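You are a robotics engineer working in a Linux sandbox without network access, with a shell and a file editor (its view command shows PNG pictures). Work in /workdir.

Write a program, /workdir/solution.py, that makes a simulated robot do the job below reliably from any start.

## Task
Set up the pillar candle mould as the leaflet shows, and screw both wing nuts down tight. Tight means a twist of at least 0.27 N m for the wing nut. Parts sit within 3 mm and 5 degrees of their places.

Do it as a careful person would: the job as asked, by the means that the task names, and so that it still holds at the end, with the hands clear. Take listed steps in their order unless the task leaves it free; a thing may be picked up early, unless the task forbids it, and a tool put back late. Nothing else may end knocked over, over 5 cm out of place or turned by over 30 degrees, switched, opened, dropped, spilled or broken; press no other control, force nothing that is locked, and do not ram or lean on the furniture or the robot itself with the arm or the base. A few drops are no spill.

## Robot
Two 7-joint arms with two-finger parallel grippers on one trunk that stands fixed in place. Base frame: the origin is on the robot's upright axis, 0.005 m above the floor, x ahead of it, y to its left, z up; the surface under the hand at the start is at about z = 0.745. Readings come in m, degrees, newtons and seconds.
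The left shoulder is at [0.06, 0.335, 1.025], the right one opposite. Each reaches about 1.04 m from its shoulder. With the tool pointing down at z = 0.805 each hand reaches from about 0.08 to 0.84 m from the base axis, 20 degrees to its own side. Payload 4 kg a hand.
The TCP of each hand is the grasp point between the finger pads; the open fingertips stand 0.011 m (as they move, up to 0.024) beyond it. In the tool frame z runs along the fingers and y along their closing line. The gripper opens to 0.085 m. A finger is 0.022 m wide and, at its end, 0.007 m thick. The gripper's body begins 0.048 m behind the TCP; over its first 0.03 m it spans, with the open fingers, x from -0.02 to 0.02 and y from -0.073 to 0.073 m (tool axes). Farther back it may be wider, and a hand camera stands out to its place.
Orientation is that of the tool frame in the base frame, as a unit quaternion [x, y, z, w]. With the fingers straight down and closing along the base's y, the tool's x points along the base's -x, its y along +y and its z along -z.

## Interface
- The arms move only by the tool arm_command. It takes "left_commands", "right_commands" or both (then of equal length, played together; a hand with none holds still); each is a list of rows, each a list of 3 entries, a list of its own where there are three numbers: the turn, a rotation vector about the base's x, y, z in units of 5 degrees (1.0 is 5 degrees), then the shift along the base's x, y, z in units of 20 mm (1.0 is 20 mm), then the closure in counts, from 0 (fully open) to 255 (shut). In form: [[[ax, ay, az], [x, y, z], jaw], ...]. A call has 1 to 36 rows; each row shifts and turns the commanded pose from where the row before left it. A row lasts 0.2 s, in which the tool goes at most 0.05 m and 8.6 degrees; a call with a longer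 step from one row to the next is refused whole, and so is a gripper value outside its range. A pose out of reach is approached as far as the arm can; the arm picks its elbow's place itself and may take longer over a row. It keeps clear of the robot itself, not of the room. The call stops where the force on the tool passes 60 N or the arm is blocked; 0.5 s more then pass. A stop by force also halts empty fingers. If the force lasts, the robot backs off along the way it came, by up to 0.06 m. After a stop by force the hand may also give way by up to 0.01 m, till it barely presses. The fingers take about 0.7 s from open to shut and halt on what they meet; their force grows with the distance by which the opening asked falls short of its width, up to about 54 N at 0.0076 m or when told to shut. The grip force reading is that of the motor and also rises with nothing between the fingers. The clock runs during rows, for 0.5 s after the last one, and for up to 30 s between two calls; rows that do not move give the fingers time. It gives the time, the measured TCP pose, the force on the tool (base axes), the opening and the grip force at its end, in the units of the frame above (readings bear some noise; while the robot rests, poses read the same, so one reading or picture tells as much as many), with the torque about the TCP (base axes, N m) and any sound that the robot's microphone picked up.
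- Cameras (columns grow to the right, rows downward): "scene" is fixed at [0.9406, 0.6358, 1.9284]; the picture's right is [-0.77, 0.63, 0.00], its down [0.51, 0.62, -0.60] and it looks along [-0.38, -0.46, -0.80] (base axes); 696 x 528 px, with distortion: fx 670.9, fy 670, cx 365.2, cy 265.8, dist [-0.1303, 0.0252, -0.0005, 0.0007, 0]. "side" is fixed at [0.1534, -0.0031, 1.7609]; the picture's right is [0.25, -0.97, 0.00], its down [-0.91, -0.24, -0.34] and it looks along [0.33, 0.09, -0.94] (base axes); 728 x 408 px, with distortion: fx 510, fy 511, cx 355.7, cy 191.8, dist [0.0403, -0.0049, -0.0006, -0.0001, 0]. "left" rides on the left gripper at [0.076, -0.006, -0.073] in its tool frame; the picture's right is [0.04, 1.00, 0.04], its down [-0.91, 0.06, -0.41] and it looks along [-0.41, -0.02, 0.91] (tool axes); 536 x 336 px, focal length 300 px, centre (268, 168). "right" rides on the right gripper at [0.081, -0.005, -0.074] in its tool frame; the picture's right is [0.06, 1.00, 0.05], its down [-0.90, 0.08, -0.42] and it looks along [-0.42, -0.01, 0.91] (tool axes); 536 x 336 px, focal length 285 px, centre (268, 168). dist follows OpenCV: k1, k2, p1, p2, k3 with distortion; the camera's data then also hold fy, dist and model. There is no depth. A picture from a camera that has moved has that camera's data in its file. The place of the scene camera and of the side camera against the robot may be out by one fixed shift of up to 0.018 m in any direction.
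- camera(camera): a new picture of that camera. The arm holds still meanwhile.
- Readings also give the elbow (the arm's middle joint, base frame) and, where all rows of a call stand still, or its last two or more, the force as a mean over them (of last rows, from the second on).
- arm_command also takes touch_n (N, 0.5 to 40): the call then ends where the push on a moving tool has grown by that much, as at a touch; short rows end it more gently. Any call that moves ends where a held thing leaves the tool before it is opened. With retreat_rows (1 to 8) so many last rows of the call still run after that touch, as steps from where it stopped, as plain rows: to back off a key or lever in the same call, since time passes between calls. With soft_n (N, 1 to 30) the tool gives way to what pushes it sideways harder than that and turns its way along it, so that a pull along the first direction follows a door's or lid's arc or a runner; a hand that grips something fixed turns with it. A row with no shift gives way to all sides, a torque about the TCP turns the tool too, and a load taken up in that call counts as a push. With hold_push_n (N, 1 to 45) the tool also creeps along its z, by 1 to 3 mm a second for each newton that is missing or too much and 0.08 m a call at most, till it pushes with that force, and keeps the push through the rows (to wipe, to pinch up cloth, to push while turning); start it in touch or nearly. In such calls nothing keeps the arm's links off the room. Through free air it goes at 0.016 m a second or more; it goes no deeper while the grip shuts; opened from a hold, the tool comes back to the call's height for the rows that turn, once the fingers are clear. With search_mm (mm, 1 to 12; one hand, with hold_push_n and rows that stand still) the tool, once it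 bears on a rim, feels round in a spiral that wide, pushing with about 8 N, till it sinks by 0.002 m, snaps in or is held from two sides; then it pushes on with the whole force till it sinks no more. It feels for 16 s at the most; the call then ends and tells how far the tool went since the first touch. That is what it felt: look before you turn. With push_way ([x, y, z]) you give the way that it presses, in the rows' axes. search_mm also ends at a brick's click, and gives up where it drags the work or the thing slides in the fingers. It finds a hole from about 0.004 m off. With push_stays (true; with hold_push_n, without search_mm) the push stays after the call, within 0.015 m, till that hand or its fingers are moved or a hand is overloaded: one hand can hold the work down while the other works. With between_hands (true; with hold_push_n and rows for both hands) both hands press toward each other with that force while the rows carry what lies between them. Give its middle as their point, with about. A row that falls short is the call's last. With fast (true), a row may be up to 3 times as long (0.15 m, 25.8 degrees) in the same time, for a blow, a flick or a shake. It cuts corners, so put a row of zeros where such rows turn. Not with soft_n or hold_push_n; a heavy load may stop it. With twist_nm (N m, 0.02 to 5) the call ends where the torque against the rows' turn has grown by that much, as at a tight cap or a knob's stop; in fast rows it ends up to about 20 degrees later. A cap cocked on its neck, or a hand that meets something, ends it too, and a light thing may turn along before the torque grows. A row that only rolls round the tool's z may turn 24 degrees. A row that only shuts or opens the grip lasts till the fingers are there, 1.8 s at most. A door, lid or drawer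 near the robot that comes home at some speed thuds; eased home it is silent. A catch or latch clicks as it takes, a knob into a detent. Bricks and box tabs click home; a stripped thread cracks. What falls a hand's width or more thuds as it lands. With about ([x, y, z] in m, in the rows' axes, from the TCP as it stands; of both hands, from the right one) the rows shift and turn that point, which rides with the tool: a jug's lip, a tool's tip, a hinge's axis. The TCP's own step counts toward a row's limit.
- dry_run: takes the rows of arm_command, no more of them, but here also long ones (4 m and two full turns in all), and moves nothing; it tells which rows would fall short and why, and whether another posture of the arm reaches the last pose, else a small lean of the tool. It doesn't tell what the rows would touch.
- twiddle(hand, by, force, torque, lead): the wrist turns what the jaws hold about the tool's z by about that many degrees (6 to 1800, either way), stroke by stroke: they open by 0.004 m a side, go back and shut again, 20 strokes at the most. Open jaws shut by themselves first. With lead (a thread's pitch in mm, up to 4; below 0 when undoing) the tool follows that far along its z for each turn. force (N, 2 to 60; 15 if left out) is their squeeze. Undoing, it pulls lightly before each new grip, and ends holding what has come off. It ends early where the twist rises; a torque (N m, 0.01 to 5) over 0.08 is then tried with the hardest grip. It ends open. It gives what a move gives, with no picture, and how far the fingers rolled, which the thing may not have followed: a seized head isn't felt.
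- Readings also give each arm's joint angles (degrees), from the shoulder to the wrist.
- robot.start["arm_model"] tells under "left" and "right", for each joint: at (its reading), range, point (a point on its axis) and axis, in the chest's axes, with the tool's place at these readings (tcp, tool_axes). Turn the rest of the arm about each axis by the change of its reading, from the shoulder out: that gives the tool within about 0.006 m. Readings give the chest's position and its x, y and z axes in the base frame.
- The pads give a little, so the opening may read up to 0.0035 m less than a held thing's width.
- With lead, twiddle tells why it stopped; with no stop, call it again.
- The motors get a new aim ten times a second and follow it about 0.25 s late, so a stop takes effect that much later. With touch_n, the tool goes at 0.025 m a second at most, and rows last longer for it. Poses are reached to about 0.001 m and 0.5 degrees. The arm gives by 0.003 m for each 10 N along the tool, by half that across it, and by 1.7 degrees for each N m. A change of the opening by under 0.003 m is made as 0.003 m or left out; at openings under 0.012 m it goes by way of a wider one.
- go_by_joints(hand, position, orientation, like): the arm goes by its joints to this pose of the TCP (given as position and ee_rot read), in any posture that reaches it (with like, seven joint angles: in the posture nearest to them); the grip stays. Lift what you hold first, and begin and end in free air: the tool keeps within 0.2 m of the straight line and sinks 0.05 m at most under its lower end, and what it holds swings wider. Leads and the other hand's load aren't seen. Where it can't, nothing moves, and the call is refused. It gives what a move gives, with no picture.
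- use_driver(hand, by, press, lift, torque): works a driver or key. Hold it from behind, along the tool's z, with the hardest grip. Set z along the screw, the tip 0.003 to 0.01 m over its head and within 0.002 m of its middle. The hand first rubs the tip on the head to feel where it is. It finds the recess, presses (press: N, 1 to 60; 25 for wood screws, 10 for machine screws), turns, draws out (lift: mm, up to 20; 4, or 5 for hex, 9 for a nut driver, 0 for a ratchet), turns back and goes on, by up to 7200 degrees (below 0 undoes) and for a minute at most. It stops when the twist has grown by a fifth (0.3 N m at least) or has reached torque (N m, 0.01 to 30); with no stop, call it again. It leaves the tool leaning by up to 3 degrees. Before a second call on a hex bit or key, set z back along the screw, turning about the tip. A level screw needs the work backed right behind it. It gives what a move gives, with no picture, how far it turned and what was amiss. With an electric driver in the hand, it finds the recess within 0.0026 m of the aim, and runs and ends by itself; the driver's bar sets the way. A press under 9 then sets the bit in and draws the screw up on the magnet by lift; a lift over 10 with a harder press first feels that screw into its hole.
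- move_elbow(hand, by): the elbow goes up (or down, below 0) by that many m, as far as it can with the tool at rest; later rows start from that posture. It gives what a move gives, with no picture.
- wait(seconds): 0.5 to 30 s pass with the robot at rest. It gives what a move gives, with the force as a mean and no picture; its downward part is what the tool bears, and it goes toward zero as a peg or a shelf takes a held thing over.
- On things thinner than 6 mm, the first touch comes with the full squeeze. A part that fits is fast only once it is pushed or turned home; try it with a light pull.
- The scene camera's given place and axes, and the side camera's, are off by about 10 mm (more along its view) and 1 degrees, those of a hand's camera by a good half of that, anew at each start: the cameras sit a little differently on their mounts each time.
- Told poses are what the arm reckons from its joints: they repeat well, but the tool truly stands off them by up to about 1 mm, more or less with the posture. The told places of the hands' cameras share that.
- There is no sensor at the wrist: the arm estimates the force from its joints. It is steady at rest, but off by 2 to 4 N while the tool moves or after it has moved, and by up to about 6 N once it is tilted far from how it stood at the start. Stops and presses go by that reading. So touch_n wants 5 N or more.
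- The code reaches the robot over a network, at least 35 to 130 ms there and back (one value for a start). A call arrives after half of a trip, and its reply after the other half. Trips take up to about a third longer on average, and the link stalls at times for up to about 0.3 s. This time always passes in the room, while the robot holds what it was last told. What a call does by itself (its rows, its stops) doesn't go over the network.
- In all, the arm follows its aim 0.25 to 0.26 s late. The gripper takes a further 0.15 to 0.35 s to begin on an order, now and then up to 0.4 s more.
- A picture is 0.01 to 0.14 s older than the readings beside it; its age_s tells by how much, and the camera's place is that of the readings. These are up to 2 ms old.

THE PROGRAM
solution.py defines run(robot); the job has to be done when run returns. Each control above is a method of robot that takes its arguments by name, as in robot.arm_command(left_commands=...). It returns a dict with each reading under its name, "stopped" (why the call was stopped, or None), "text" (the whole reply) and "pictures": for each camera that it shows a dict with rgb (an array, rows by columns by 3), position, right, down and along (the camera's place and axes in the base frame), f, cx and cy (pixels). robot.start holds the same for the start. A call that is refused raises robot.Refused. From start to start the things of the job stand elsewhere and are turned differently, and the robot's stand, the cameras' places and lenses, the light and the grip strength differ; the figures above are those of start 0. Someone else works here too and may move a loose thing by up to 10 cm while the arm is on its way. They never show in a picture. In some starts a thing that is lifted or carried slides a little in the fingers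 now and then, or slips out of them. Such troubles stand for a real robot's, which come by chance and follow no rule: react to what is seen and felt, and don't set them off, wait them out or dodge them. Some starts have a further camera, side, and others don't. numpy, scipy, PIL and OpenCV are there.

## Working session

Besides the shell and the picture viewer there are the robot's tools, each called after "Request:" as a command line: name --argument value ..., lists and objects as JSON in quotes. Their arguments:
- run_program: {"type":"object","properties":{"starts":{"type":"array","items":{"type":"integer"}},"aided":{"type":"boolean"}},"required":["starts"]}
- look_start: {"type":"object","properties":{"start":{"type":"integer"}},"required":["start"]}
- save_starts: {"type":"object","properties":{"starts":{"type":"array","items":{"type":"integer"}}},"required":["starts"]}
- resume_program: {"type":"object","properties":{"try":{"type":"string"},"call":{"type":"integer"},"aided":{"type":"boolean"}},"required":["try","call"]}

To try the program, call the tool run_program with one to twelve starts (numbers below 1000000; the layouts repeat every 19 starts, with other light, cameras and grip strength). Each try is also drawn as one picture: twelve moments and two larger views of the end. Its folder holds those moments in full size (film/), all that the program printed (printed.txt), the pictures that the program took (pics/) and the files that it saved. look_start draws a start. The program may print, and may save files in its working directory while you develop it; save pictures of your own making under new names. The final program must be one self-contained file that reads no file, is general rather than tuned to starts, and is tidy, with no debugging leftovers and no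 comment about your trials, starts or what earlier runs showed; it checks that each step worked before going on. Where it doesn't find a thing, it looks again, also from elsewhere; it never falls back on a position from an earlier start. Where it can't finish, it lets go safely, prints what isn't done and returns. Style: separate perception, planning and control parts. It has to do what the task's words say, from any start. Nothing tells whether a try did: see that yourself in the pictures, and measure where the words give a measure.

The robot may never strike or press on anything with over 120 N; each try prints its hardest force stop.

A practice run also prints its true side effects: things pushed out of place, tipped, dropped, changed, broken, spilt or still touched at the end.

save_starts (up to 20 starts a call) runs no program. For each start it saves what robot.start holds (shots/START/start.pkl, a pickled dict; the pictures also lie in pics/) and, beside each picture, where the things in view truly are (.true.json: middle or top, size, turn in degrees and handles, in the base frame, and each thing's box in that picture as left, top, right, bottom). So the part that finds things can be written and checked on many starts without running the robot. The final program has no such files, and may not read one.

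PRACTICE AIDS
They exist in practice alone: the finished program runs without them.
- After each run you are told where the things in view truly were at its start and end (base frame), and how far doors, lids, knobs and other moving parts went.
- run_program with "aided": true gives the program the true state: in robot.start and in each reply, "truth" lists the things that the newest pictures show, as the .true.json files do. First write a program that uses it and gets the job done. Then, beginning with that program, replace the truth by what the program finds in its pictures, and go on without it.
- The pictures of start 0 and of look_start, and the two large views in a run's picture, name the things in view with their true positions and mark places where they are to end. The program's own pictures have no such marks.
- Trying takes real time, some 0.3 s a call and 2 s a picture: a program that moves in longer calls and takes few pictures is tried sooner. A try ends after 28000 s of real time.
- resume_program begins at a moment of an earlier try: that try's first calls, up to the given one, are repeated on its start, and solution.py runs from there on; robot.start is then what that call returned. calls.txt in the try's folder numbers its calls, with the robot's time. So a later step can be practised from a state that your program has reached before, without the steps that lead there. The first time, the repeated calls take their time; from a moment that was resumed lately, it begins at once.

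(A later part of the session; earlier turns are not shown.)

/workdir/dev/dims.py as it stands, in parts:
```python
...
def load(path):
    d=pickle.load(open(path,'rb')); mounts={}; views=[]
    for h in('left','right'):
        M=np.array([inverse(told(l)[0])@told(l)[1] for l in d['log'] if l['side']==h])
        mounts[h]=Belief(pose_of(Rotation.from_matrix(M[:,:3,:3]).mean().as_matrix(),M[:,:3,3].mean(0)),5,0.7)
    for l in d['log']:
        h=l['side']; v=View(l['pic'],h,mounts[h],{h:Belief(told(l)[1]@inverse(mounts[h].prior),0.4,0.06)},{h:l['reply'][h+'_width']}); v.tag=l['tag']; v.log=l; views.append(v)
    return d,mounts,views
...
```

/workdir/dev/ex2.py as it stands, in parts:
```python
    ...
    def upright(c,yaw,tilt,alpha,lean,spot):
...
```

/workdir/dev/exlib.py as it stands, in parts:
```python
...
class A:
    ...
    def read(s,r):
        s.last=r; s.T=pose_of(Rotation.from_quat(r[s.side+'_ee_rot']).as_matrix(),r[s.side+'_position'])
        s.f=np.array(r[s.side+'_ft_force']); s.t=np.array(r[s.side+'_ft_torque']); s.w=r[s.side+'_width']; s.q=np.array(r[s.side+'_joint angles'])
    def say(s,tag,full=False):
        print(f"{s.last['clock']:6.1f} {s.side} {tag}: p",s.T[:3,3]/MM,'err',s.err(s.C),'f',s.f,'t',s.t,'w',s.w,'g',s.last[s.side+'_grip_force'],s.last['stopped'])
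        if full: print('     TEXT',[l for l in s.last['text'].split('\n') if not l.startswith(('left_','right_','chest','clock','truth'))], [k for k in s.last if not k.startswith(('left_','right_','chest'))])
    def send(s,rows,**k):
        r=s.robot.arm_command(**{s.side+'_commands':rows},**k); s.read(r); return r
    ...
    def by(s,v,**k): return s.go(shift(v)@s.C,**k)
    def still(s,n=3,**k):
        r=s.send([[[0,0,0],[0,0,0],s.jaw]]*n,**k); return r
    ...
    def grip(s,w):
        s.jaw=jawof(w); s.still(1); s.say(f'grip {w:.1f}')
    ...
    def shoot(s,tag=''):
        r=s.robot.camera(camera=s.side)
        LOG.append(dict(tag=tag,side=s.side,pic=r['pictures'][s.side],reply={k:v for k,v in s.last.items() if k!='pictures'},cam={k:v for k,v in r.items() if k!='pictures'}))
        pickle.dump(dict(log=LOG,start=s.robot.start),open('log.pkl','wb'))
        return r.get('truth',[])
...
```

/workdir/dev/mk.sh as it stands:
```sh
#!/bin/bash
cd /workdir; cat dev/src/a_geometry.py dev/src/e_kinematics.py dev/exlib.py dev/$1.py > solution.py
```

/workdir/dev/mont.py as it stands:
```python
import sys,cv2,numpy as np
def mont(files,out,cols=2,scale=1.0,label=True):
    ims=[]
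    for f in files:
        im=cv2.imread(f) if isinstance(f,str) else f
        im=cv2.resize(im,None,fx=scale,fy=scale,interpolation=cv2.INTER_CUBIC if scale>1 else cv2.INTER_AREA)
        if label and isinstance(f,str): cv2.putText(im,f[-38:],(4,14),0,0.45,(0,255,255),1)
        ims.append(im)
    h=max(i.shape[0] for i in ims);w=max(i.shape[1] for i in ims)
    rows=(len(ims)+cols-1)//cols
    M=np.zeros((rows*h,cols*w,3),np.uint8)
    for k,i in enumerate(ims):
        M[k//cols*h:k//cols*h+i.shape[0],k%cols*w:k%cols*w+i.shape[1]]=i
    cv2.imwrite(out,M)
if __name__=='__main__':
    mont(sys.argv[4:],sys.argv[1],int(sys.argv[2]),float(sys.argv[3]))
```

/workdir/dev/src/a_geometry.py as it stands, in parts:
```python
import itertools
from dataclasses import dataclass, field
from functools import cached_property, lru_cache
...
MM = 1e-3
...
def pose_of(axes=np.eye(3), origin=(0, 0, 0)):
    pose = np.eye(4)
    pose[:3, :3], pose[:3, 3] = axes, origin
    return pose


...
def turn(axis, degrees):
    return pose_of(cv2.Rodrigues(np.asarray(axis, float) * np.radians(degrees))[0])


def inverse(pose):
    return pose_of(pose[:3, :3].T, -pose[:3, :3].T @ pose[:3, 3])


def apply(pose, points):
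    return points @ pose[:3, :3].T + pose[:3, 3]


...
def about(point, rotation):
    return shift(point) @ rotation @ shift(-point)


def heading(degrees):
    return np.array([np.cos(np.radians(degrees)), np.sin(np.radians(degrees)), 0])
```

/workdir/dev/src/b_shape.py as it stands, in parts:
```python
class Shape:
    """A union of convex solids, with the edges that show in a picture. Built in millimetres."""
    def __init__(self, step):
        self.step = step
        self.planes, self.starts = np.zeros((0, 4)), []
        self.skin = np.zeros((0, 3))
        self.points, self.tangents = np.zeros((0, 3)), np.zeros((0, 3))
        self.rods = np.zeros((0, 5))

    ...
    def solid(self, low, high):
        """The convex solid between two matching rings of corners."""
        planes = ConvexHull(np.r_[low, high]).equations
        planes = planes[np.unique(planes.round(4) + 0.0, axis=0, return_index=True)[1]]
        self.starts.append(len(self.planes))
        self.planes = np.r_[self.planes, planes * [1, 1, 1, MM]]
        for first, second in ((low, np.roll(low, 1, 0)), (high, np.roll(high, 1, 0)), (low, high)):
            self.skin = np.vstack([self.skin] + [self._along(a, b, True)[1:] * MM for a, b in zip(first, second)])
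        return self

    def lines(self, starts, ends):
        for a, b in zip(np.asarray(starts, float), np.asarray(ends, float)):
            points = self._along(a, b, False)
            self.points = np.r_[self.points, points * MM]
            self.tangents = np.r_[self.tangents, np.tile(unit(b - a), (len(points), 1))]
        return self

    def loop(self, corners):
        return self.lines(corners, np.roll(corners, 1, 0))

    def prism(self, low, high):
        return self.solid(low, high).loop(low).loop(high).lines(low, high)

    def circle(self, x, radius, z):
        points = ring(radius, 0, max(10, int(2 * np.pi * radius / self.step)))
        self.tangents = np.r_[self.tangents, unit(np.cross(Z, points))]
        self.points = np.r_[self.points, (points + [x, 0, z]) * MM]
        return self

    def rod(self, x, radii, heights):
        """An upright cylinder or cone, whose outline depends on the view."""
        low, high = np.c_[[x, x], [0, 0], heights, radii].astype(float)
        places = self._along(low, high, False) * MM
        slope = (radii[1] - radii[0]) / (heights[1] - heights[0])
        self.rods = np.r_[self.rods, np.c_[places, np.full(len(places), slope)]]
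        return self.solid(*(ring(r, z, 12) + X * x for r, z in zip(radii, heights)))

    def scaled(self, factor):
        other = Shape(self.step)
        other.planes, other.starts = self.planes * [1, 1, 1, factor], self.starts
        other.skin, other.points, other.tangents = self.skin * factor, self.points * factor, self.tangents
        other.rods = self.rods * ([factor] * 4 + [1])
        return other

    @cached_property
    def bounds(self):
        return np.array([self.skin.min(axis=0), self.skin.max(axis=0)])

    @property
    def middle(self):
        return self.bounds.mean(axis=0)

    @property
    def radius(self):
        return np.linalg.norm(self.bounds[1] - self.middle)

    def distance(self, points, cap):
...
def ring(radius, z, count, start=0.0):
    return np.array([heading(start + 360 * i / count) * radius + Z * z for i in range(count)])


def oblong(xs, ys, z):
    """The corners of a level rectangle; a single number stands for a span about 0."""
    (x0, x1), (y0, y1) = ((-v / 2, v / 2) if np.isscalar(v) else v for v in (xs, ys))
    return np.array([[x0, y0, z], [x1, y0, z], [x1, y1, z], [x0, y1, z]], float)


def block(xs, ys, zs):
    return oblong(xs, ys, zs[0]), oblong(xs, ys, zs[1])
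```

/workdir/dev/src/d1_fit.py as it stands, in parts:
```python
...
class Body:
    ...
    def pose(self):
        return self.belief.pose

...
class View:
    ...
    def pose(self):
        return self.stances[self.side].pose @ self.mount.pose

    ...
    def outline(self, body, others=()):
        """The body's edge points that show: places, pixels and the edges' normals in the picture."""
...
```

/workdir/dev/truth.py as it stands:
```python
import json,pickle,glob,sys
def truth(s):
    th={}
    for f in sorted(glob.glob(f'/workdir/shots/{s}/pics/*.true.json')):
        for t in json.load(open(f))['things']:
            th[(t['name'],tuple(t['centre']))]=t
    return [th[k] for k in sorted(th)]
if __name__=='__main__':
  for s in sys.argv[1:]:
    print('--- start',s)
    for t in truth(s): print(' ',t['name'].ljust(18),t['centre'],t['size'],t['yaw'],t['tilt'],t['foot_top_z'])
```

```bash
cd /workdir && cat runs/016_start20/printed.txt | cut -c1-200
```

```text
 379.7 right grip 46.0: p [454.8 -45.8 896.4] err [ 0.7  -0.1   0.4  -0.07 -0.09 -0.16] f [ 0.2  1.6 -1. ] t [-0.13 -0.16  0.04] w 0.0461 g 0.1 None
 384.3 right grip 0.0: p [454.2 -45.6 896.4] err [ 0.1   0.1   0.4   0.25 -0.04  0.25] f [-2.   0.9 -1.3] t [-0.23 -0.21 -0.11] w 0.0376 g 72.9 None
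 384.3 right shut: p [454.2 -45.6 896.4] err [ 0.1   0.1   0.4   0.25 -0.04  0.25] f [-2.   0.9 -1.3] t [-0.23 -0.21 -0.11] w 0.0376 g 72.9 None
 386.1 right push: p [454.2 -45.5 896.4] err [ 0.1   0.2  17.4   0.09 -0.07  0.09] f [-4.9 -5.6 31.2] t [-0.38  0.16 -0.02] w 0.0376 g 72.7 None
    [('mould base', [0.515, -0.04, 0.814], -173.0, 0), ('wing nut', [0.455, -0.047, 0.88], -162.0, 0)]
 387.1 right step: p [454.3 -45.5 896.4] err [ 0.2   0.2  17.4   0.09 -0.07 -3.44] f [-3.1 -6.3 29.3] t [-0.32  0.34  0.14] w 0.0376 g 72.6 None
    [('mould base', [0.515, -0.04, 0.814], -173.0, 0), ('wing nut', [0.455, -0.047, 0.88], -166.0, 0)]
 388.1 right step: p [454.4 -45.4 896.4] err [ 0.3   0.3  17.4   0.18 -0.14 -7.27] f [-4.5 -6.2 35.2] t [-0.67  0.29  0.26] w 0.0376 g 72.7 None
    [('mould base', [0.515, -0.04, 0.814], -173.0, 0), ('wing nut', [0.455, -0.047, 0.88], -170.0, 0)]
 389.1 right step: p [454.5 -45.4 896.3] err [  0.4    0.3   17.3    0.11  -0.24 -11.33] f [-4.  -6.4 32.9] t [-0.31  0.64  0.3 ] w 0.0376 g 72.4 None
    [('mould base', [0.515, -0.04, 0.814], -173.0, 0), ('wing nut', [0.455, -0.047, 0.88], -174.0, 0)]
 390.1 right step: p [454.6 -45.3 896.2] err [  0.5    0.4   17.2    0.11  -0.24 -15.15] f [-5.6 -7.  32.8] t [-0.18  0.02  0.43] w 0.0376 g 72.6 None
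    [('mould base', [0.515, -0.04, 0.814], -173.0, 0), ('wing nut', [0.455, -0.047, 0.88], -177.0, 0)]
 391.1 right step: p [454.8 -44.8 896.1] err [  0.7    0.9   17.1    0.29  -0.38 -19.04] f [-2.3 -5.3 30. ] t [-0.39  0.53  0.28] w 0.0376 g 73.3 None
    [('mould base', [0.515, -0.039, 0.814], -174.0, 0), ('wing nut', [0.455, -0.046, 0.88], 179.0, 0)]
 392.1 right step: p [454.9 -44.8 895.9] err [  0.8    0.9   16.9    0.45  -0.35 -23.01] f [-5.2 -4.3 32.1] t [-0.48 -0.59  0.58] w 0.0376 g 72.9 None
    [('mould base', [0.515, -0.039, 0.814], -174.0, 0), ('wing nut', [0.455, -0.046, 0.88], 175.0, 0)]
 393.1 right step: p [454.9 -44.4 895.8] err [  0.8    1.3   16.8    0.38  -0.45 -26.74] f [-4.3 -5.9 29.5] t [-0.16  0.18  0.44] w 0.0376 g 72.4 None
    [('mould base', [0.515, -0.039, 0.814], -174.0, 0), ('wing nut', [0.455, -0.046, 0.88], 172.0, 0)]
 394.3 right step: p [455.1 -43.6 895.5] err [  1.     2.1   16.5    0.41  -0.62 -30.73] f [-3.9 -4.4 30.2] t [-0.23 -0.27  0.77] w 0.0376 g 72.5 None
    [('mould base', [0.515, -0.039, 0.814], -174.0, 0), ('wing nut', [0.455, -0.045, 0.88], 168.0, 0)]
 396.9 right rest: p [455.2 -43.6 895.4] err [  1.1    2.1   16.4    0.31  -0.55 -31.46] f [-2.9 -4.3 28.8] t [ 0.09  0.26 -0.11] w 0.0376 g 72.7 None
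 398.7 right eased: p [454.8 -44.1 895.6] err [  0.7    1.6   -0.4    0.13  -0.41 -31.62] f [-0.4  2.1 -0.5] t [-0.31 -0.42  0.14] w 0.0376 g 73.1 None
 399.8 right grip 46.0: p [454.6 -45.4 895.6] err [  0.5    0.3   -0.4    0.05   0.07 -32.11] f [ 1.2  0.7 -0.4] t [-0.12  0.    0.01] w 0.0461 g 0.0 None
 401.0 right open: p [454.6 -45.3 895.6] err [  0.5    0.4   -0.4    0.05   0.07 -32.11] f [ 1.1  0.8 -0.4] t [-0.12 -0.01  0.01] w 0.0461 g 0.1 None
    [('mould base', [0.515, -0.04, 0.814], -174.0, 0), ('wing nut', [0.455, -0.046, 0.88], 167.0, 0)]
    [('mould base', [0.515, -0.04, 0.814], -174.0, 0), ('wing nut', [0.455, -0.046, 0.88], 167.0, 0)]
 423.5 right grip 0.0: p [454.3 -44.9 895.8] err [  0.2    0.8   -0.2    0.05   0.07 -32.11] f [-1.4  1.9  0.6] t [-0.48 -0.45 -0.03] w 0.0376 g 70.9 None
 423.5 right shut: p [454.3 -44.9 895.8] err [  0.2    0.8   -0.2    0.05   0.07 -32.11] f [-1.4  1.9  0.6] t [-0.48 -0.45 -0.03] w 0.0376 g 70.9 None
 425.2 right push: p [454.3 -44.6 895.4] err [  0.2    1.1   16.4    0.4   -0.04 -32.11] f [-2.5 -3.8 28.8] t [-0.01  0.54  0.15] w 0.0376 g 70.2 None
    [('mould base', [0.514, -0.039, 0.814], -174.0, 0), ('wing nut', [0.454, -0.045, 0.88], 167.0, 0)]
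 426.2 right undo: p [454.5 -44.4 895.3] err [  0.4    1.3   16.3    0.36  -0.29 -28.94] f [-2.9 -3.  28.3] t [ 0.13  0.34 -0.73] w 0.0376 g 70.7 None
    [('mould base', [0.515, -0.038, 0.814], -173.0, 0), ('wing nut', [0.455, -0.045, 0.88], 170.0, 0)]
 427.2 right undo: p [454.6 -44.4 895.1] err [  0.5    1.3   16.1    0.36  -0.29 -24.71] f [-3.1 -3.4 29.3] t [ 0.03  0.32 -0.61] w 0.0376 g 70.3 None
    [('mould base', [0.515, -0.038, 0.814], -173.0, 0), ('wing nut', [0.455, -0.045, 0.88], 174.0, 0)]
 428.2 right undo: p [454.6 -44.3 895. ] err [  0.5    1.4   16.     0.29  -0.38 -20.66] f [-3.2 -2.8 28.3] t [-0.09  0.58 -0.55] w 0.0376 g 70.8 None
    [('mould base', [0.515, -0.038, 0.814], -173.0, 0), ('wing nut', [0.455, -0.045, 0.88], 178.0, 0)]
 429.2 right undo: p [454.5 -44.3 894.9] err [  0.4    1.4   15.9    0.3   -0.37 -16.44] f [-4.2 -2.8 28.9] t [-0.12  0.2  -0.52] w 0.0376 g 71.1 None
    [('mould base', [0.515, -0.038, 0.814], -173.0, 0), ('wing nut', [0.455, -0.045, 0.88], -178.0, 0)]
 430.2 right undo: p [454.6 -44.  894.9] err [  0.5    1.7   15.9    0.21  -0.3  -12.55] f [-3.8 -3.  27.8] t [ 0.09  0.02 -0.42] w 0.0376 g 70.1 None
    [('mould base', [0.515, -0.038, 0.814], -173.0, 0), ('wing nut', [0.455, -0.045, 0.88], -174.0, 0)]
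 431.3 right undo: p [454.5 -44.  894.8] err [ 0.4   1.7  15.8   0.14 -0.39 -8.16] f [-2.9 -3.6 32.4] t [-0.22  0.57  0.13] w 0.0376 g 70.5 None
    [('mould base', [0.515, -0.038, 0.814], -173.0, 0), ('wing nut', [0.455, -0.045, 0.88], -170.0, 0)]
 432.5 right undo: p [454.5 -44.  894.8] err [ 0.4   1.7  15.8   0.28 -0.2  -4.17] f [-3.4 -3.3 29.3] t [ 0.03  0.47 -0.17] w 0.0376 g 70.5 None
    [('mould base', [0.515, -0.038, 0.814], -173.0, 0), ('wing nut', [0.455, -0.045, 0.88], -166.0, 0)]
 433.5 right undo: p [454.5 -44.  894.8] err [ 0.4   1.7  15.8   0.12 -0.23 -0.16] f [-2.8 -4.2 29.4] t [-0.03  0.15 -0.09] w 0.0376 g 70.6 None
    [('mould base', [0.515, -0.038, 0.814], -173.0, 0), ('wing nut', [0.455, -0.045, 0.88], -162.0, 0)]
 434.5 right undo: p [454.4 -44.  894.8] err [ 0.3   1.7  15.8   0.28 -0.2   3.72] f [-3.  -2.6 30. ] t [-0.21  0.28 -0.03] w 0.0376 g 71.2 None
    [('mould base', [0.515, -0.038, 0.814], -173.0, 0), ('wing nut', [0.455, -0.045, 0.88], -158.0, 0)]
 435.5 right undo: p [454.4 -44.  894.8] err [ 0.3   1.7  15.8   0.22 -0.29  7.69] f [-2.9 -2.3 30.7] t [-0.24  0.32  0.03] w 0.0376 g 70.9 None
    [('mould base', [0.515, -0.038, 0.814], -173.0, 0), ('wing nut', [0.455, -0.045, 0.88], -154.0, 0)]
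 439.4 right tw: p [454.7 -44.3 894.7] err [  0.6    1.4   15.7    0.2   -0.3  -12.87] f [-3.  -0.7  1.8] t [-0.14 -0.48 -0.16] w 0.0376 g 70.5 stopped in row 12 (right hand): the torque grew by the a
     TEXT ["right joints allow a turn about the tool's z of: [290.0, -170.0]", 'stops so far: 1, the hardest at 84 N', 'stopped in row 12 (right hand): the torque grew by the amount asked; the command
    [('mould base', [0.515, -0.038, 0.814], -173.0, 0), ('wing nut', [0.455, -0.045, 0.88], -174.0, 0)]
 440.6 right grip 46.0: p [454.7 -44.1 894.5] err [ 0.    0.2  -0.2   0.09 -0.08 -0.16] f [-0.3 -0.6 -0.9] t [ 0.1  -0.26 -0.03] w 0.0461 g 0.0 None
 442.6 right grip 0.0: p [454.5 -43.8 894.8] err [-0.2   0.5   0.1   0.09 -0.08  0.  ] f [1.2 0.6 2.5] t [-0.36  0.68  0.15] w 0.0376 g 70.5 None
 442.6 right shut: p [454.5 -43.8 894.8] err [-0.2   0.5   0.1   0.09 -0.08  0.  ] f [1.2 0.6 2.5] t [-0.36  0.68  0.15] w 0.0376 g 70.5 None
 444.4 right push: p [454.6 -43.3 894.8] err [-0.1   1.   17.1   0.08  0.09  0.  ] f [-2.5 -3.7 33.8] t [-0.31  0.31  0.14] w 0.0376 g 71.1 None
    [('mould base', [0.515, -0.036, 0.814], -173.0, 0), ('wing nut', [0.455, -0.044, 0.88], -174.0, 0)]
 445.4 right tw: p [454.8 -44.2 894.9] err [ 0.1   0.1  17.2   0.16  0.01 -1.38] f [-2.6 -1.2  1.5] t [-0.01 -1.02 -0.19] w 0.0376 g 70.9 stopped in row 3 (right hand): the torque grew by the amount a
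     TEXT ["right joints allow a turn about the tool's z of: [290.0, -170.0]", 'stops so far: 1, the hardest at 84 N', 'stopped in row 3 (right hand): the torque grew by the amount asked; the commande
    [('mould base', [0.515, -0.036, 0.814], -172.0, 0), ('wing nut', [0.455, -0.044, 0.88], -175.0, 0)]
 447.3 right grip 46.0: p [454.5 -43.1 894.7] err [-0.3   1.1  -0.2  -0.01  0.16  0.16] f [ 0.9 -0.3 -1.6] t [ 0.11 -0.09 -0.02] w 0.0461 g 0.1 None
 449.1 right grip 0.0: p [453.4 -43.  894.8] err [-1.4   1.2  -0.1  -0.09  0.24  0.16] f [-2.7 -0.4  1.1] t [ 0.1  -0.99  0.01] w 0.0376 g 72.8 None
 449.1 right shut: p [453.4 -43.  894.8] err [-1.4   1.2  -0.1  -0.09  0.24  0.16] f [-2.7 -0.4  1.1] t [ 0.1  -0.99  0.01] w 0.0376 g 72.8 None
 450.9 right push: p [453.7 -42.5 894.6] err [-1.1   1.7  16.7   0.15  0.33  0.73] f [-4.6 -4.7 33.7] t [-0.05  0.52  0.46] w 0.0376 g 72.6 None
    [('mould base', [0.514, -0.034, 0.814], -172.0, 0), ('wing nut', [0.454, -0.042, 0.88], -175.0, 0)]
 455.5 right tw: p [454.9 -41.4 894.3] err [  0.1    2.8   16.4    0.31  -0.36 -20.88] f [-1.2 -1.5  1.8] t [0.39 0.13 0.17] w 0.0376 g 72.4 stopped in row 12 (right hand): the torque grew by the amou
     TEXT ["right joints allow a turn about the tool's z of: [260.0, -190.0]", 'stops so far: 1, the hardest at 84 N', 'stopped in row 12 (right hand): the torque grew by the amount asked; the command
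    [('mould base', [0.515, -0.035, 0.814], -173.0, 0), ('wing nut', [0.455, -0.041, 0.88], 165.0, 0)]
 456.7 right grip 46.0: p [455.1 -40.2 894.3] err [0.2 1.2 0.  0.  0.  0. ] f [-1.   0.  -0.7] t [-0.01 -0.34 -0.02] w 0.0461 g 0.1 None
 458.5 right grip 0.0: p [454.8 -39.9 894.4] err [-0.1   1.5   0.1   0.   -0.   -0.09] f [ 1.3  2.3 -0.5] t [ 0.15  0.32 -0.1 ] w 0.0376 g 70.1 None
 458.5 right shut: p [454.8 -39.9 894.4] err [-0.1   1.5   0.1   0.   -0.   -0.09] f [ 1.3  2.3 -0.5] t [ 0.15  0.32 -0.1 ] w 0.0376 g 70.1 None
 460.3 right push: p [455.  -39.8 894.2] err [ 0.1   1.6  16.9   0.3  -0.21  0.  ] f [-4.3 -5.1 32.6] t [-0.02  0.47  0.17] w 0.0376 g 70.7 None
    [('mould base', [0.515, -0.034, 0.814], -173.0, 0), ('wing nut', [0.455, -0.041, 0.88], 165.0, 0)]
```

```bash
cd /workdir && cat > dev/ex4.py <<'EOF'
def run(robot):
    R=A(robot,'right')
    def tell():
        T=R.shoot(); print('   ',[(t['name'],t['centre'],t['yaw'],t['tilt']) for t in T if t['name'] in('mould base','wing nut') and t['centre'][1]>-0.2])
    R.grip(46); R.send([[[0,0,4.5],[0,0,0],R.jaw]]*8); R.C=about(R.C[:3,3],turn(Z,180))@R.C
    R.grip(0); R.say('shut'); R.by(-Z*0.025,step=0.003); R.say('push'); tell()
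    for i in range(14):
        r=R.send([[[0,0,-0.6],[0,0,0],R.jaw]]*2); R.say('step',bool(r['stopped'] or r.get('heard')))
        ts=[R.t[2]]
        for j in range(3): R.still(1); ts.append(R.t[2])
        r=robot.wait(seconds=0.5); R.read(r); ts.append(R.t[2]); print('    ',np.array(ts)); tell()
    print(r['text'][:1500])
EOF
dev/mk.sh ex4
```

```text
(no output)
```

Request:
resume_program --try "015_start20" --call 227 --aided true

```text
start 20: the program ran to its end; ended at 448 s after 90 calls; force stops 0; side effects: mould nut is still touched; picture: runs/017_start20/film.png
truly, at the start (base frame, m): mould base middle [0.517, -0.042, 0.814], turned -172.0 degrees; wick pin middle [0.644, 0.299, 0.818], turned 12.0 degrees; mould half middle [0.42, 0.142, 0.81], turned 107.0 degrees; mould half middle [0.646, 0.2, 0.81], turned 118.0 degrees; clamp band middle [0.376, -0.263, 0.773], turned -147.0 degrees; top bar middle [0.575, -0.351, 0.775], turned -85.0 degrees; wing nut middle [0.502, -0.444, 0.768], turned 140.0 degrees; wing nut middle [0.441, -0.384, 0.768], turned -98.0 degrees; mould clamp board middle [0.49, -0.359, 0.76], turned -85.0 degrees; mould half board middle [0.551, 0.225, 0.756], turned -107.0 degrees; mould leaflet middle [0.782, -0.105, 0.883], turned -96.0 degrees
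truly, at the end (base frame, m): mould base middle [0.513, -0.064, 0.814], turned 158.0 degrees; wick pin middle [0.512, -0.064, 0.816], turned -21.0 degrees; mould half middle [0.5, -0.059, 0.811], turned 158.0 degrees; mould half middle [0.526, -0.069, 0.811], turned -22.0 degrees; clamp band middle [0.513, -0.064, 0.817], turned 158.0 degrees; top bar middle [0.512, -0.064, 0.865], turned -22.0 degrees; wing nut middle [0.502, -0.444, 0.768], turned 140.0 degrees; wing nut middle [0.457, -0.041, 0.88], turned 121.0 degrees; mould half board middle [0.551, 0.225, 0.756], turned -107.0 degrees; mould leaflet middle [0.782, -0.105, 0.883], turned -96.0 degrees; mould clamp board middle [0.49, -0.359, 0.76], turned -85.0 degrees
r [  1.4    4.2   23.2    0.66  -0.68 -51.84] f [-3.  -4.1 43.5] t [-0.16  0.12  1.01] w 0.0376 g 72.6 None
     [1.01 0.91 0.97 0.65 0.46]
    [('mould base', [0.515, -0.041, 0.814], -179.0, 0), ('wing nut', [0.455, -0.043, 0.88], 149.0, 0)]
 426.8 right step: p [455.7 -40.5 894.1] err [  1.6    5.2   23.1    1.16  -0.61 -58.04] f [-2.6 -1.7 41.5] t [-0.26 -0.03  1.04] w 0.0381 g 72.2 None
     [1.04 0.93 0.77 0.85 0.46]
    [('mould base', [0.515, -0.044, 0.814], 178.0, 0), ('wing nut', [0.455, -0.041, 0.88], 143.0, 0)]
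 431.2 right step: p [455.8 -40.  893.8] err [  1.7    5.7   22.8    1.17  -0.62 -63.79] f [-2.5  0.1 40. ] t [-0.03 -0.16  0.75] w 0.0381 g 72.8 None
     [0.75 0.91 0.65 0.44 0.61]
    [('mould base', [0.515, -0.047, 0.814], 174.0, 0), ('wing nut', [0.455, -0.041, 0.88], 139.0, 0)]
 435.6 right step: p [457.  -40.2 893.9] err [  2.9    5.5   22.9    1.15  -0.46 -70.28] f [ 0.5  0.7 41.4] t [-0.21  0.06  0.72] w 0.0381 g 72.7 None
     [0.72 0.77 0.85 0.77 0.81]
    [('mould base', [0.515, -0.053, 0.814], 169.0, 0), ('wing nut', [0.456, -0.041, 0.88], 133.0, 0)]
 439.9 right step: p [457.4 -40.6 893.7] err [  3.3    5.1   22.7    1.15  -0.47 -76.55] f [-0.5 -1.2 39.8] t [ 0.02 -0.49  0.37] w 0.0381 g 72.5 None
     [0.37 0.69 0.27 0.12 0.13]
    [('mould base', [0.514, -0.058, 0.814], 163.0, 0), ('wing nut', [0.456, -0.041, 0.88], 127.0, 0)]
 444.1 right step: p [457.7 -41.  893.1] err [  3.6    4.7   22.1    1.26  -0.55 -82.69] f [ 0.2  0.  40.9] t [-0.06 -0.13  0.59] w 0.0381 g 73.1 None
     [0.59 0.65 0.29 0.64 0.05]
    [('mould base', [0.513, -0.064, 0.814], 158.0, 0), ('wing nut', [0.457, -0.041, 0.88], 121.0, 0)]
clock: 447.5
left_position: [0.3197, 0.2999, 1.1002]
left_ee_rot: [-0.217, 0.976, 0.001, 0.002]
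left_ft_force: [-1.4, 1.3, 0.6]
left_mean force: [-1.33, 1.37, 0.55]
left_ft_torque: [-0.25, -0.12, 0.06]
left_width: 0.0589
left_grip_force: 0.0
left_joint angles: [59.6, -11.8, 42.6, 104.1, 8.1, 84.6, 136.5]
left_elbow: [0.025, 0.4041, 1.4381]
right_position: [0.4577, -0.041, 0.893]
right_ee_rot: [0.975, 0.221, 0.01, -0.004]
right_ft_force: [-1.5, -2.0, 40.4]
right_mean force: [-1.4, -1.49, 41.29]
right_ft_torque: [0.39, -0.19, 0.05]
right_width: 0.0381
right_grip_force: 73.2
right_joint angles: [1.3, 49.2, -63.9, 90.4, 47.1, 69.4, -48.7]
right_elbow: [0.3749, -0.3319, 1.3039]
chest position: [-0.0007, 0.0002, 1.0249]
chest axes: [[1.0, 0.0, 0.0006], [0.0, 1.0, 0.0], [-0.0006, 0.0, 1.0]]
stops so far: 1, the hardest at 84 N
```

```bash
cd /workdir && cat runs/017_start20/printed.txt | cut -c1-200 | head -48
```

```text
 379.7 right grip 46.0: p [455.1 -45.8 896.1] err [ 1.  -0.1  0.1  0.   0.   0. ] f [-0.5  1.3  0.3] t [-0.11 -0.28  0.09] w 0.0461 g 0.1 None
 384.8 right grip 0.0: p [454.1 -45.9 895.9] err [ 0.   -0.2  -0.1   0.29  0.21  0.25] f [-2.6  1.7 -0.9] t [-0.22 -0.81 -0.07] w 0.0376 g 72.4 None
 384.8 right shut: p [454.1 -45.9 895.9] err [ 0.   -0.2  -0.1   0.29  0.21  0.25] f [-2.6  1.7 -0.9] t [-0.22 -0.81 -0.07] w 0.0376 g 72.4 None
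 387.1 right push: p [454.1 -45.8 895.9] err [ 0.   -0.1  24.9   0.23  0.12  0.25] f [-5.2 -8.  47.9] t [-0.45  0.51 -0.17] w 0.0376 g 72.6 None
    [('mould base', [0.515, -0.04, 0.814], -173.0, 0), ('wing nut', [0.455, -0.047, 0.88], -162.0, 0)]
 388.1 right step: p [454.2 -45.7 895.9] err [ 0.1   0.   24.9   0.16  0.02 -5.48] f [-5.3 -8.5 49.1] t [-0.4   0.31  0.21] w 0.0376 g 72.5 None
     [0.21 0.08 0.05 0.05 0.01]
    [('mould base', [0.515, -0.04, 0.814], -173.0, 0), ('wing nut', [0.455, -0.047, 0.88], -168.0, 0)]
 392.4 right step: p [454.3 -45.6 895.8] err [  0.2    0.1   24.8    0.02  -0.17 -11.01] f [-4.3 -8.1 47.6] t [-0.54  0.43  0.33] w 0.0376 g 72.0 None
     [ 0.33  0.32  0.06  0.   -0.02]
    [('mould base', [0.515, -0.04, 0.814], -173.0, 0), ('wing nut', [0.455, -0.047, 0.88], -174.0, 0)]
 396.7 right step: p [454.6 -45.4 895.8] err [  0.5    0.3   24.8    0.04  -0.33 -17.01] f [ -5.3 -10.2  47.1] t [-0.16  0.52  0.31] w 0.0376 g 72.7 None
     [ 0.31 -0.17  0.47  0.44  0.13]
    [('mould base', [0.515, -0.04, 0.814], -173.0, 0), ('wing nut', [0.455, -0.047, 0.88], -180.0, 0)]
 401.0 right step: p [454.8 -45.3 895.6] err [  0.7    0.4   24.6    0.18  -0.73 -23.01] f [-5.9 -9.1 46.9] t [-0.42  0.16  0.47] w 0.0376 g 73.1 None
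     [0.47 0.35 0.36 0.38 0.48]
    [('mould base', [0.515, -0.04, 0.814], -173.0, 0), ('wing nut', [0.455, -0.047, 0.88], 174.0, 0)]
 405.3 right step: p [454.9 -45.  895.5] err [  0.8    0.7   24.5    0.28  -0.8  -28.37] f [ -7.4 -10.5  48. ] t [-0.34 -0.43  0.74] w 0.0376 g 72.6 None
     [0.74 0.55 0.18 0.59 0.17]
    [('mould base', [0.515, -0.039, 0.814], -174.0, 0), ('wing nut', [0.455, -0.046, 0.88], 169.0, 0)]
 409.6 right step: p [454.8 -45.  895.1] err [  0.7    0.7   24.1    0.53  -0.85 -33.99] f [-5.1 -8.  45.2] t [-0.27 -0.24  0.78] w 0.0376 g 72.8 None
     [ 0.78  0.27  0.12 -0.03  0.32]
    [('mould base', [0.515, -0.039, 0.814], -174.0, 0), ('wing nut', [0.455, -0.046, 0.88], 164.0, 0)]
 413.9 right step: p [455.2 -43.6 894.8] err [  1.1    2.1   23.8    0.53  -0.86 -40.06] f [-4.9 -7.4 44.1] t [-0.3   0.12  1.  ] w 0.0376 g 72.5 None
     [1.   0.91 0.95 0.61 0.78]
    [('mould base', [0.515, -0.039, 0.814], -174.0, 0), ('wing nut', [0.455, -0.045, 0.88], 158.0, 0)]
 418.1 right step: p [455.5 -42.8 894.8] err [  1.4    2.9   23.8    0.5   -0.7  -45.78] f [-4.5 -6.8 44.7] t [-0.17 -0.12  1.02] w 0.0376 g 72.5 None
     [1.02 0.52 0.86 0.43 0.4 ]
    [('mould base', [0.515, -0.039, 0.814], -176.0, 0), ('wing nut', [0.455, -0.044, 0.88], 153.0, 0)]
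 422.4 right step: p [455.5 -41.5 894.2] err [  1.4    4.2   23.2    0.66  -0.68 -51.84] f [-3.  -4.1 43.5] t [-0.16  0.12  1.01] w 0.0376 g 72.6 None
     [1.01 0.91 0.97 0.65 0.46]
    [('mould base', [0.515, -0.041, 0.814], -179.0, 0), ('wing nut', [0.455, -0.043, 0.88], 149.0, 0)]
 426.8 right step: p [455.7 -40.5 894.1] err [  1.6    5.2   23.1    1.16  -0.61 -58.04] f [-2.6 -1.7 41.5] t [-0.26 -0.03  1.04] w 0.0381 g 72.2 None
     [1.04 0.93 0.77 0.85 0.46]
    [('mould base', [0.515, -0.044, 0.814], 178.0, 0), ('wing nut', [0.455, -0.041, 0.88], 143.0, 0)]
 431.2 right step: p [455.8 -40.  893.8] err [  1.7    5.7   22.8    1.17  -0.62 -63.79] f [-2.5  0.1 40. ] t [-0.03 -0.16  0.75] w 0.0381 g 72.8 None
     [0.75 0.91 0.65 0.44 0.61]
    [('mould base', [0.515, -0.047, 0.814], 174.0, 0), ('wing nut', [0.455, -0.041, 0.88], 139.0, 0)]
 435.6 right step: p [457.  -40.2 893.9] err [  2.9    5.5   22.9    1.15  -0.46 -70.28] f [ 0.5  0.7 41.4] t [-0.21  0.06  0.72] w 0.0381 g 72.7 None
     [0.72 0.77 0.85 0.77 0.81]
    [('mould base', [0.515, -0.053, 0.814], 169.0, 0), ('wing nut', [0.456, -0.041, 0.88], 133.0, 0)]
 439.9 right step: p [457.4 -40.6 893.7] err [  3.3    5.1   22.7    1.15  -0.47 -76.55] f [-0.5 -1.2 39.8] t [ 0.02 -0.49  0.37] w 0.0381 g 72.5 None
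     [0.37 0.69 0.27 0.12 0.13]
    [('mould base', [0.514, -0.058, 0.814], 163.0, 0), ('wing nut', [0.456, -0.041, 0.88], 127.0, 0)]
 444.1 right step: p [457.7 -41.  893.1] err [  3.6    4.7   22.1    1.26  -0.55 -82.69] f [ 0.2  0.  40.9] t [-0.06 -0.13  0.59] w 0.0381 g 73.1 None
     [0.59 0.65 0.29 0.64 0.05]
    [('mould base', [0.513, -0.064, 0.814], 158.0, 0), ('wing nut', [0.457, -0.041, 0.88], 121.0, 0)]
clock: 447.5
```

```bash
cd /workdir && cat > /tmp/a.py <<'EOF'
import sys; sys.path.insert(0,'dev')
from truth import truth
import numpy as np
for s in range(38):
    T=truth(s); g=lambda n:[t for t in T if t['name']==n]
    b=g('mould base')[0]; k=b['size'][0]/.17; a=np.radians(b['yaw']); c=np.array(b['centre'][:2])
    st=[c+q*.062*k*np.array([np.cos(a),np.sin(a)]) for q in(1,-1)]
    l=g('mould leaflet')
    if s<19 or not truth(s-19) : pass
    print(s,'k %.3f'%k,[[round(float(np.linalg.norm(p-[.06,y])),2) for y in(.335,-.335)] for p in st],[(t['centre'],t['size'],t['yaw']) for t in l],[(t['size'],t['yaw']) for t in g('mould clamp board')+g('mould half board')]) if s<19 else None
EOF
python /tmp/a.py
```

```text
0 k 0.953 [[0.58, 0.57], [0.68, 0.54]] [] [([0.25, 0.278, 0.02], -88.0), ([0.263, 0.261, 0.011], -94.0)]
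1 k 0.976 [[0.55, 0.49], [0.63, 0.6]] [([0.782, -0.105, 0.883], [0.42, 0.193, 0.265], -96.0)] [([0.266, 0.3, 0.02], -85.0), ([0.243, 0.278, 0.01], -107.0)]
2 k 0.971 [[0.5, 0.62], [0.56, 0.74]] [([0.783, 0.179, 0.881], [0.42, 0.193, 0.265], -83.0)] [([0.279, 0.284, 0.018], -90.0), ([0.256, 0.266, 0.01], -84.0)]
3 k 0.947 [[0.65, 0.57], [0.7, 0.49]] [] [([0.261, 0.272, 0.02], -108.0), ([0.266, 0.266, 0.011], -110.0)]
4 k 1.024 [[0.52, 0.45], [0.56, 0.58]] [([0.787, -0.017, 0.89], [0.42, 0.193, 0.265], -96.0)] [([0.258, 0.261, 0.02], -105.0), ([0.248, 0.289, 0.011], -94.0)]
5 k 0.941 [[0.56, 0.73], [0.67, 0.77]] [] [([0.281, 0.278, 0.019], -94.0), ([0.266, 0.291, 0.011], -80.0)]
6 k 0.935 [[0.47, 0.6], [0.57, 0.57]] [([0.793, 0.038, 0.885], [0.42, 0.193, 0.265], -84.0)] [([0.267, 0.283, 0.018], -80.0), ([0.267, 0.289, 0.011], -79.0)]
7 k 0.959 [[0.64, 0.55], [0.76, 0.64]] [] [([0.265, 0.27, 0.021], -91.0), ([0.263, 0.272, 0.011], -98.0)]
8 k 0.976 [[0.6, 0.46], [0.71, 0.54]] [([0.751, -0.119, 0.891], [0.42, 0.193, 0.265], -91.0)] [([0.245, 0.286, 0.02], -72.0), ([0.25, 0.269, 0.011], -82.0)]
9 k 0.924 [[0.5, 0.66], [0.6, 0.76]] [] [([0.249, 0.298, 0.021], -76.0), ([0.261, 0.28, 0.011], -97.0)]
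10 k 1.024 [[0.57, 0.44], [0.5, 0.53]] [([0.716, -0.101, 0.881], [0.42, 0.193, 0.265], -92.0)] [([0.267, 0.289, 0.018], -99.0), ([0.249, 0.28, 0.011], -105.0)]
11 k 0.976 [[0.64, 0.38], [0.6, 0.48]] [([0.757, -0.151, 0.888], [0.42, 0.193, 0.265], -94.0)] [([0.276, 0.279, 0.018], -93.0), ([0.265, 0.279, 0.011], -97.0)]
12 k 0.935 [[0.68, 0.66], [0.6, 0.54]] [] [([0.246, 0.278, 0.019], -98.0), ([0.268, 0.266, 0.011], -98.0)]
13 k 0.959 [[0.69, 0.48], [0.62, 0.54]] [([0.795, -0.123, 0.891], [0.42, 0.193, 0.265], -94.0)] [([0.25, 0.279, 0.018], -86.0), ([0.268, 0.276, 0.011], -97.0)]
14 k 1.024 [[0.6, 0.62], [0.48, 0.62]] [([0.828, 0.089, 0.877], [0.42, 0.193, 0.265], -89.0)] [([0.277, 0.301, 0.018], -77.0), ([0.263, 0.268, 0.011], -84.0)]
15 k 1.012 [[0.57, 0.56], [0.48, 0.47]] [([0.777, -0.053, 0.89], [0.42, 0.193, 0.265], -88.0)] [([0.246, 0.261, 0.02], -99.0), ([0.248, 0.275, 0.011], -85.0)]
16 k 0.994 [[0.63, 0.54], [0.74, 0.63]] [] [([0.281, 0.282, 0.018], -90.0), ([0.275, 0.275, 0.012], -97.0)]
17 k 1.006 [[0.71, 0.69], [0.68, 0.57]] [] [([0.263, 0.269, 0.019], -103.0), ([0.256, 0.279, 0.011], -103.0)]
18 k 0.947 [[0.58, 0.62], [0.58, 0.51]] [([0.815, -0.025, 0.881], [0.42, 0.193, 0.265], -84.0)] [([0.241, 0.302, 0.021], -91.0), ([0.257, 0.262, 0.011], -92.0)]
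```

```bash
cd /workdir/dev/src && python - <<'EOF'
s=open('b_shape.py').read()
s=s.replace('''        self.planes, self.starts = np.zeros((0, 4)), []
''','''        self.planes, self.starts, self.corners = np.zeros((0, 4)), [], []
''')
s=s.replace('''        self.starts.append(len(self.planes))
''','''        self.starts.append(len(self.planes))
        self.corners.append(np.r_[low, high] * MM)
''')
old=s[s.index('    def scaled(self'):s.index('    @cached_property\n    def bounds')]
new='''    def scaled(self, factor):
        other = copy.copy(self)
        other.planes, other.rods = self.planes * [1, 1, 1, factor], self.rods * ([factor] * 4 + [1])
        other.corners = [corners * factor for corners in self.corners]
        other.skin, other.points, other.bounds = self.skin * factor, self.points * factor, self.bounds * factor
        return other

    def moved(self, pose):
        """The shape after a shift and a turn about the upright."""
        other = copy.copy(self)
        other.planes = self.planes @ inverse(pose)
        other.rods = np.c_[apply(pose, self.rods[:, :3]), self.rods[:, 3:]]
        other.corners = [apply(pose, corners) for corners in self.corners]
        other.skin, other.points = apply(pose, self.skin), apply(pose, self.points)
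        other.tangents = self.tangents @ pose[:3, :3].T
        other.bounds = np.array([other.skin.min(axis=0), other.skin.max(axis=0)])
        return other

'''
s=s.replace(old,new)
s=s.replace('''    @cached_property
    def bounds(self):
        return np.array([self.skin.min(axis=0), self.skin.max(axis=0)])

''','')
s=s.replace('''        self.skin = np.zeros((0, 3))
''','''        self.skin, self.bounds = np.zeros((0, 3)), np.zeros((2, 3))
''')
s=s.replace('''zip(first, second)])
        return self''','''zip(first, second)])
        self.bounds = np.array([self.skin.min(axis=0), self.skin.max(axis=0)])
        return self''')
s=s.replace('''def block(xs, ys, zs):
''','''def block(xs, ys, zs):
''')
open('b_shape.py','w').write(s)
s=open('a_geometry.py').read()
s=s.replace("import itertools\n","import copy\nimport itertools\n")
open('a_geometry.py','w').write(s)
EOF
cat > c_parts.py <<'EOF'
# ======================================================================
# Models: the kit, the gripper and the furniture, in millimetres
# ======================================================================

POST_X, STUD_TOP, BAR_TOP, PITCH = 62.0, 131.0, 122.0, 1.25


def base_shape():
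    shape = Shape(3).prism(*block(170, 96, (0, 12))).circle(0, 22.2, 12)
    shape.loop(oblong(80.6, 74.6, 20)).loop(oblong(80.6, 74.6, 12))
    shape.loop(oblong(60.6, 54.6, 20)).loop(oblong(57, 51, 12))
    for side in (-1, 1):
        x = side * POST_X
        shape.solid(*block((side * 28.3, side * 40.3), 74.6, (12, 20)))
        shape.solid(*block(80.6, (side * 25.3, side * 37.3), (12, 20)))
        shape.solid(ring(10, 12, 8) + X * x, ring(10, 17, 8) + X * x)
        shape.rod(x, (7.5, 7.5), (17, 112)).circle(x, 7.5, 112)
        shape.rod(x, (3.95, 3.95), (112, STUD_TOP - 1)).circle(x, 3, STUD_TOP)
    return shape


def pin_shape():
    shape = Shape(2).rod(0, (21.1, 21.1), (0, 3)).circle(0, 21.1, 3)
    return shape.rod(0, (2, 2), (3, 113.5)).rod(0, (2, 0.7), (113.5, 118))


def half_shape():
    def rim(x, y, z):
        return np.array([[0, -y, z], [x, -y, z], [x, y, z], [0, y, z]], float)

    shape = Shape(3).solid(*block((18, 22), 50, (0, 96.4))).solid(*block((18, 28), 50, (0, 44.8)))
    arc = np.array([heading(angle) * 18 for angle in np.linspace(-90, 90, 11)])
    for a, b in zip(arc, arc[1:]):
        wall = np.array([a, [20.7, a[1], 0], [20.7, b[1], 0], b])
        shape.solid(wall, wall + Z * 99.8)
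    for line in (rim(20.7, 23.7, 99.8), rim(22, 25, 96.4), rim(28, 25, 0), arc, arc + Z * 99.8):
        shape.lines(line[:-1], line[1:])
    for side in (-1, 1):
        y, lip = side * 25, side * 18
        shape.solid(*block((0, 22), (lip, y), (0, 96.4))).solid(*block((0, 20.7), (lip, side * 23.7), (96, 99.8)))
        shape.lines([[0, y, 0], [0, lip, 0], [22, y, 44.8], [28, y, 0]],
                    [[0, y, 96.4], [0, lip, 99.8], [22, y, 96.4], [28, y, 44.8]])
    return shape.loop(oblong((22, 28), 50, 44.8))


def band_shape():
    shape = Shape(3).lines(*block(51.2, 57.2, (0, 22)))
    for side, z in ((-1, 0), (1, 22)):
        shape.solid(*block((side * 22.6, side * 25.6), 57.2, (0, 22)))
        shape.solid(*block(51.2, (side * 25.6, side * 28.6), (0, 22)))
        shape.loop(oblong(51.2, 57.2, z)).loop(oblong(45.2, 51.2, z))
    return shape


def bar_shape():
    shape = Shape(3).prism(*block(152, 20, (0, 10))).circle(0, 3.9, 10)
    return shape.circle(POST_X, 5.7, 10).circle(-POST_X, 5.7, 10)


def nut_shape():
    shape = Shape(1.4).rod(0, (8.5, 7), (0, 11))
    shape.circle(0, 8.5, 0).circle(0, 5, 0).circle(0, 7, 11).circle(0, 4.2, 11)
    wing = np.array([[6.7, 0, 12], [11.1, 0, 20], [16, 0, 21.9], [19.5, 0, 19.1], [19.5, 0, 13.2],
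                     [13, 0, 4], [7.9, 0, 2.5]])
    for side in (-1, 1):
        shape.prism(wing * [side, 1, 1] - Y * 1.7, wing * [side, 1, 1] + Y * 1.7)
    return shape


def fingertip(width):
    """How far the fingertips stand beyond the TCP at this opening, both in metres."""
    return np.sqrt(0.05715 ** 2 - (width / 2 - 0.005) ** 2) - 0.0321


def pad_outline(width_mm, y):
    tip = fingertip(width_mm * MM) / MM
    return np.array([[-11, y, tip - 37.5], [-11, y, tip - 3.2], [-8.3, y, tip],
                     [8.3, y, tip], [11, y, tip - 3.2], [11, y, tip - 37.5]])


@lru_cache(maxsize=None)
def fingers_shape(width_mm):
    """Both fingers with their linkage; only the pads have edges to be seen."""
    shape, inner, tip = Shape(3), width_mm / 2, fingertip(width_mm * MM) / MM
    for side in (-1, 1):
        face, back = (pad_outline(width_mm, side * (inner + depth)) for depth in (0.2, 6.9))
        shape.solid(face, back).lines(face[:-1], face[1:]).lines(back[3:5], back[4:]).lines(face[3::2], back[3::2])
        levels = [oblong(x, (side * y0, side * y1), z) for x, y0, y1, z in (
            (20, inner + 6, inner + 12, tip - 4), (22, inner + 6, inner + 17, tip - 36),
            (28, inner + 2, inner + 31, tip - 36), (40, inner + 2, inner + 33, tip - 44), (40, 5, 72, -78))]
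        for low, high in ((0, 1), (2, 3), (3, 4)):
            shape.solid(levels[low], levels[high])
    return shape


def fingers(width):
    return fingers_shape(round(width / MM * 4) / 4)


def palm_shape():
    """The gripper's body and the wrist, with the cameras on them."""
    shape = Shape(8).solid(*block(40, 40, (-78, -48))).solid(oblong(64, 80, -62), oblong(76, 90, -100))
    shape.solid(ring(42, -100, 10), ring(42, -135, 10)).solid(ring(49, -135, 10), ring(49, -300, 10))
    shape.solid(*block((58, 106), 54, (-118, -70))).solid(*block((30, 70), 30, (-125, -85)))
    return shape.solid(*block((30, 94), 92, (-168, -138)))


def leaflet_shape():
    """A sheet that leans back on its stand; the origin is the middle of its lower edge, x points behind it."""
    side = np.array([[0, 0, 0], [135, 0, 265], [193, 0, 0]], float)
    left, right = side + Y * 210, side - Y * 210
    return Shape(8).solid(left, right).loop(np.array([left[0], left[1], right[1], right[0]]))


PALM = palm_shape()


EOF
cd /workdir; cat > dev/load.py <<'EOF'
import sys,pickle,json,os,glob,time
sys.path.insert(0,'/workdir/dev')
for f in sorted(glob.glob('/workdir/dev/src/*.py')): exec(compile(open(f).read(),f,'exec'))
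from mont import mont
np.set_printoptions(precision=2,suppress=True,linewidth=200)
def draw(v,bodies,k=3,pad=20,size=None,others=(),full=False):
    px=[v.outline(b,others)[1] for b in bodies]; P=np.vstack(px+[np.zeros((0,2))])
    if full: lo,hi=np.array([0,0]),np.array([536,336])
    elif not len(P): return np.zeros((10,10,3),'u1')
    else: lo=np.maximum(P.min(0)-pad,0).astype(int); hi=np.minimum(P.max(0)+pad,[535,335]).astype(int)
    if size: k=size/(hi-lo).max()
    im=cv2.resize(np.ascontiguousarray(v.rgb[lo[1]:hi[1],lo[0]:hi[0],::-1]),None,fx=k,fy=k,interpolation=cv2.INTER_CUBIC)
    for p in (P-lo+0.5)*k-0.5: cv2.circle(im,(int(p[0]*16),int(p[1]*16)),10,(0,255,0),-1,cv2.LINE_AA,4)
    return im
NAME={'base':'mould base','half':'mould half','pin':'wick pin','band':'clamp band','bar':'top bar','nut':'wing nut','leaflet':'mould leaflet'}
EOF
cat > /tmp/a.py <<'EOF'
exec(open('/workdir/dev/load.py').read())
ims=[]
for path in ('runs/006_start23/log.pkl',):
  d=pickle.load(open(path,'rb'))
  for l in d['log']:
    if l['tag']=='hand' or (l['tag']=='finger' and l['side']=='right' and l['reply']['right_width']>0.01 and abs(l['reply']['right_width']-0.045)>.003):
        r=l['reply'];c=l['pic']; T=pose_of(Rotation.from_quat(r['right_ee_rot']).as_matrix(),r['right_position'])
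        C=pose_of(np.c_[c['right'],c['down'],c['along']],c['position']); im=np.ascontiguousarray((255*(c['rgb'][...,::-1]/255.)**0.6).astype('u1'))
        for s in ([PALM] if l['tag']=='hand' else [])+[fingers(r['right_width'])]:
            for q in s.corners:
                p=apply(inverse(C)@T,q); p=p[:,:2]/np.maximum(p[:,2:],.01)*c['f']+[c['cx'],c['cy']]
                cv2.polylines(im,[cv2.convexHull(p.astype('i4'))],True,(0,255,0),1)
        ims.append(im)
mont(ims,'view/a.png',3)
EOF
python /tmp/a.py
```

```text
(no output)
```

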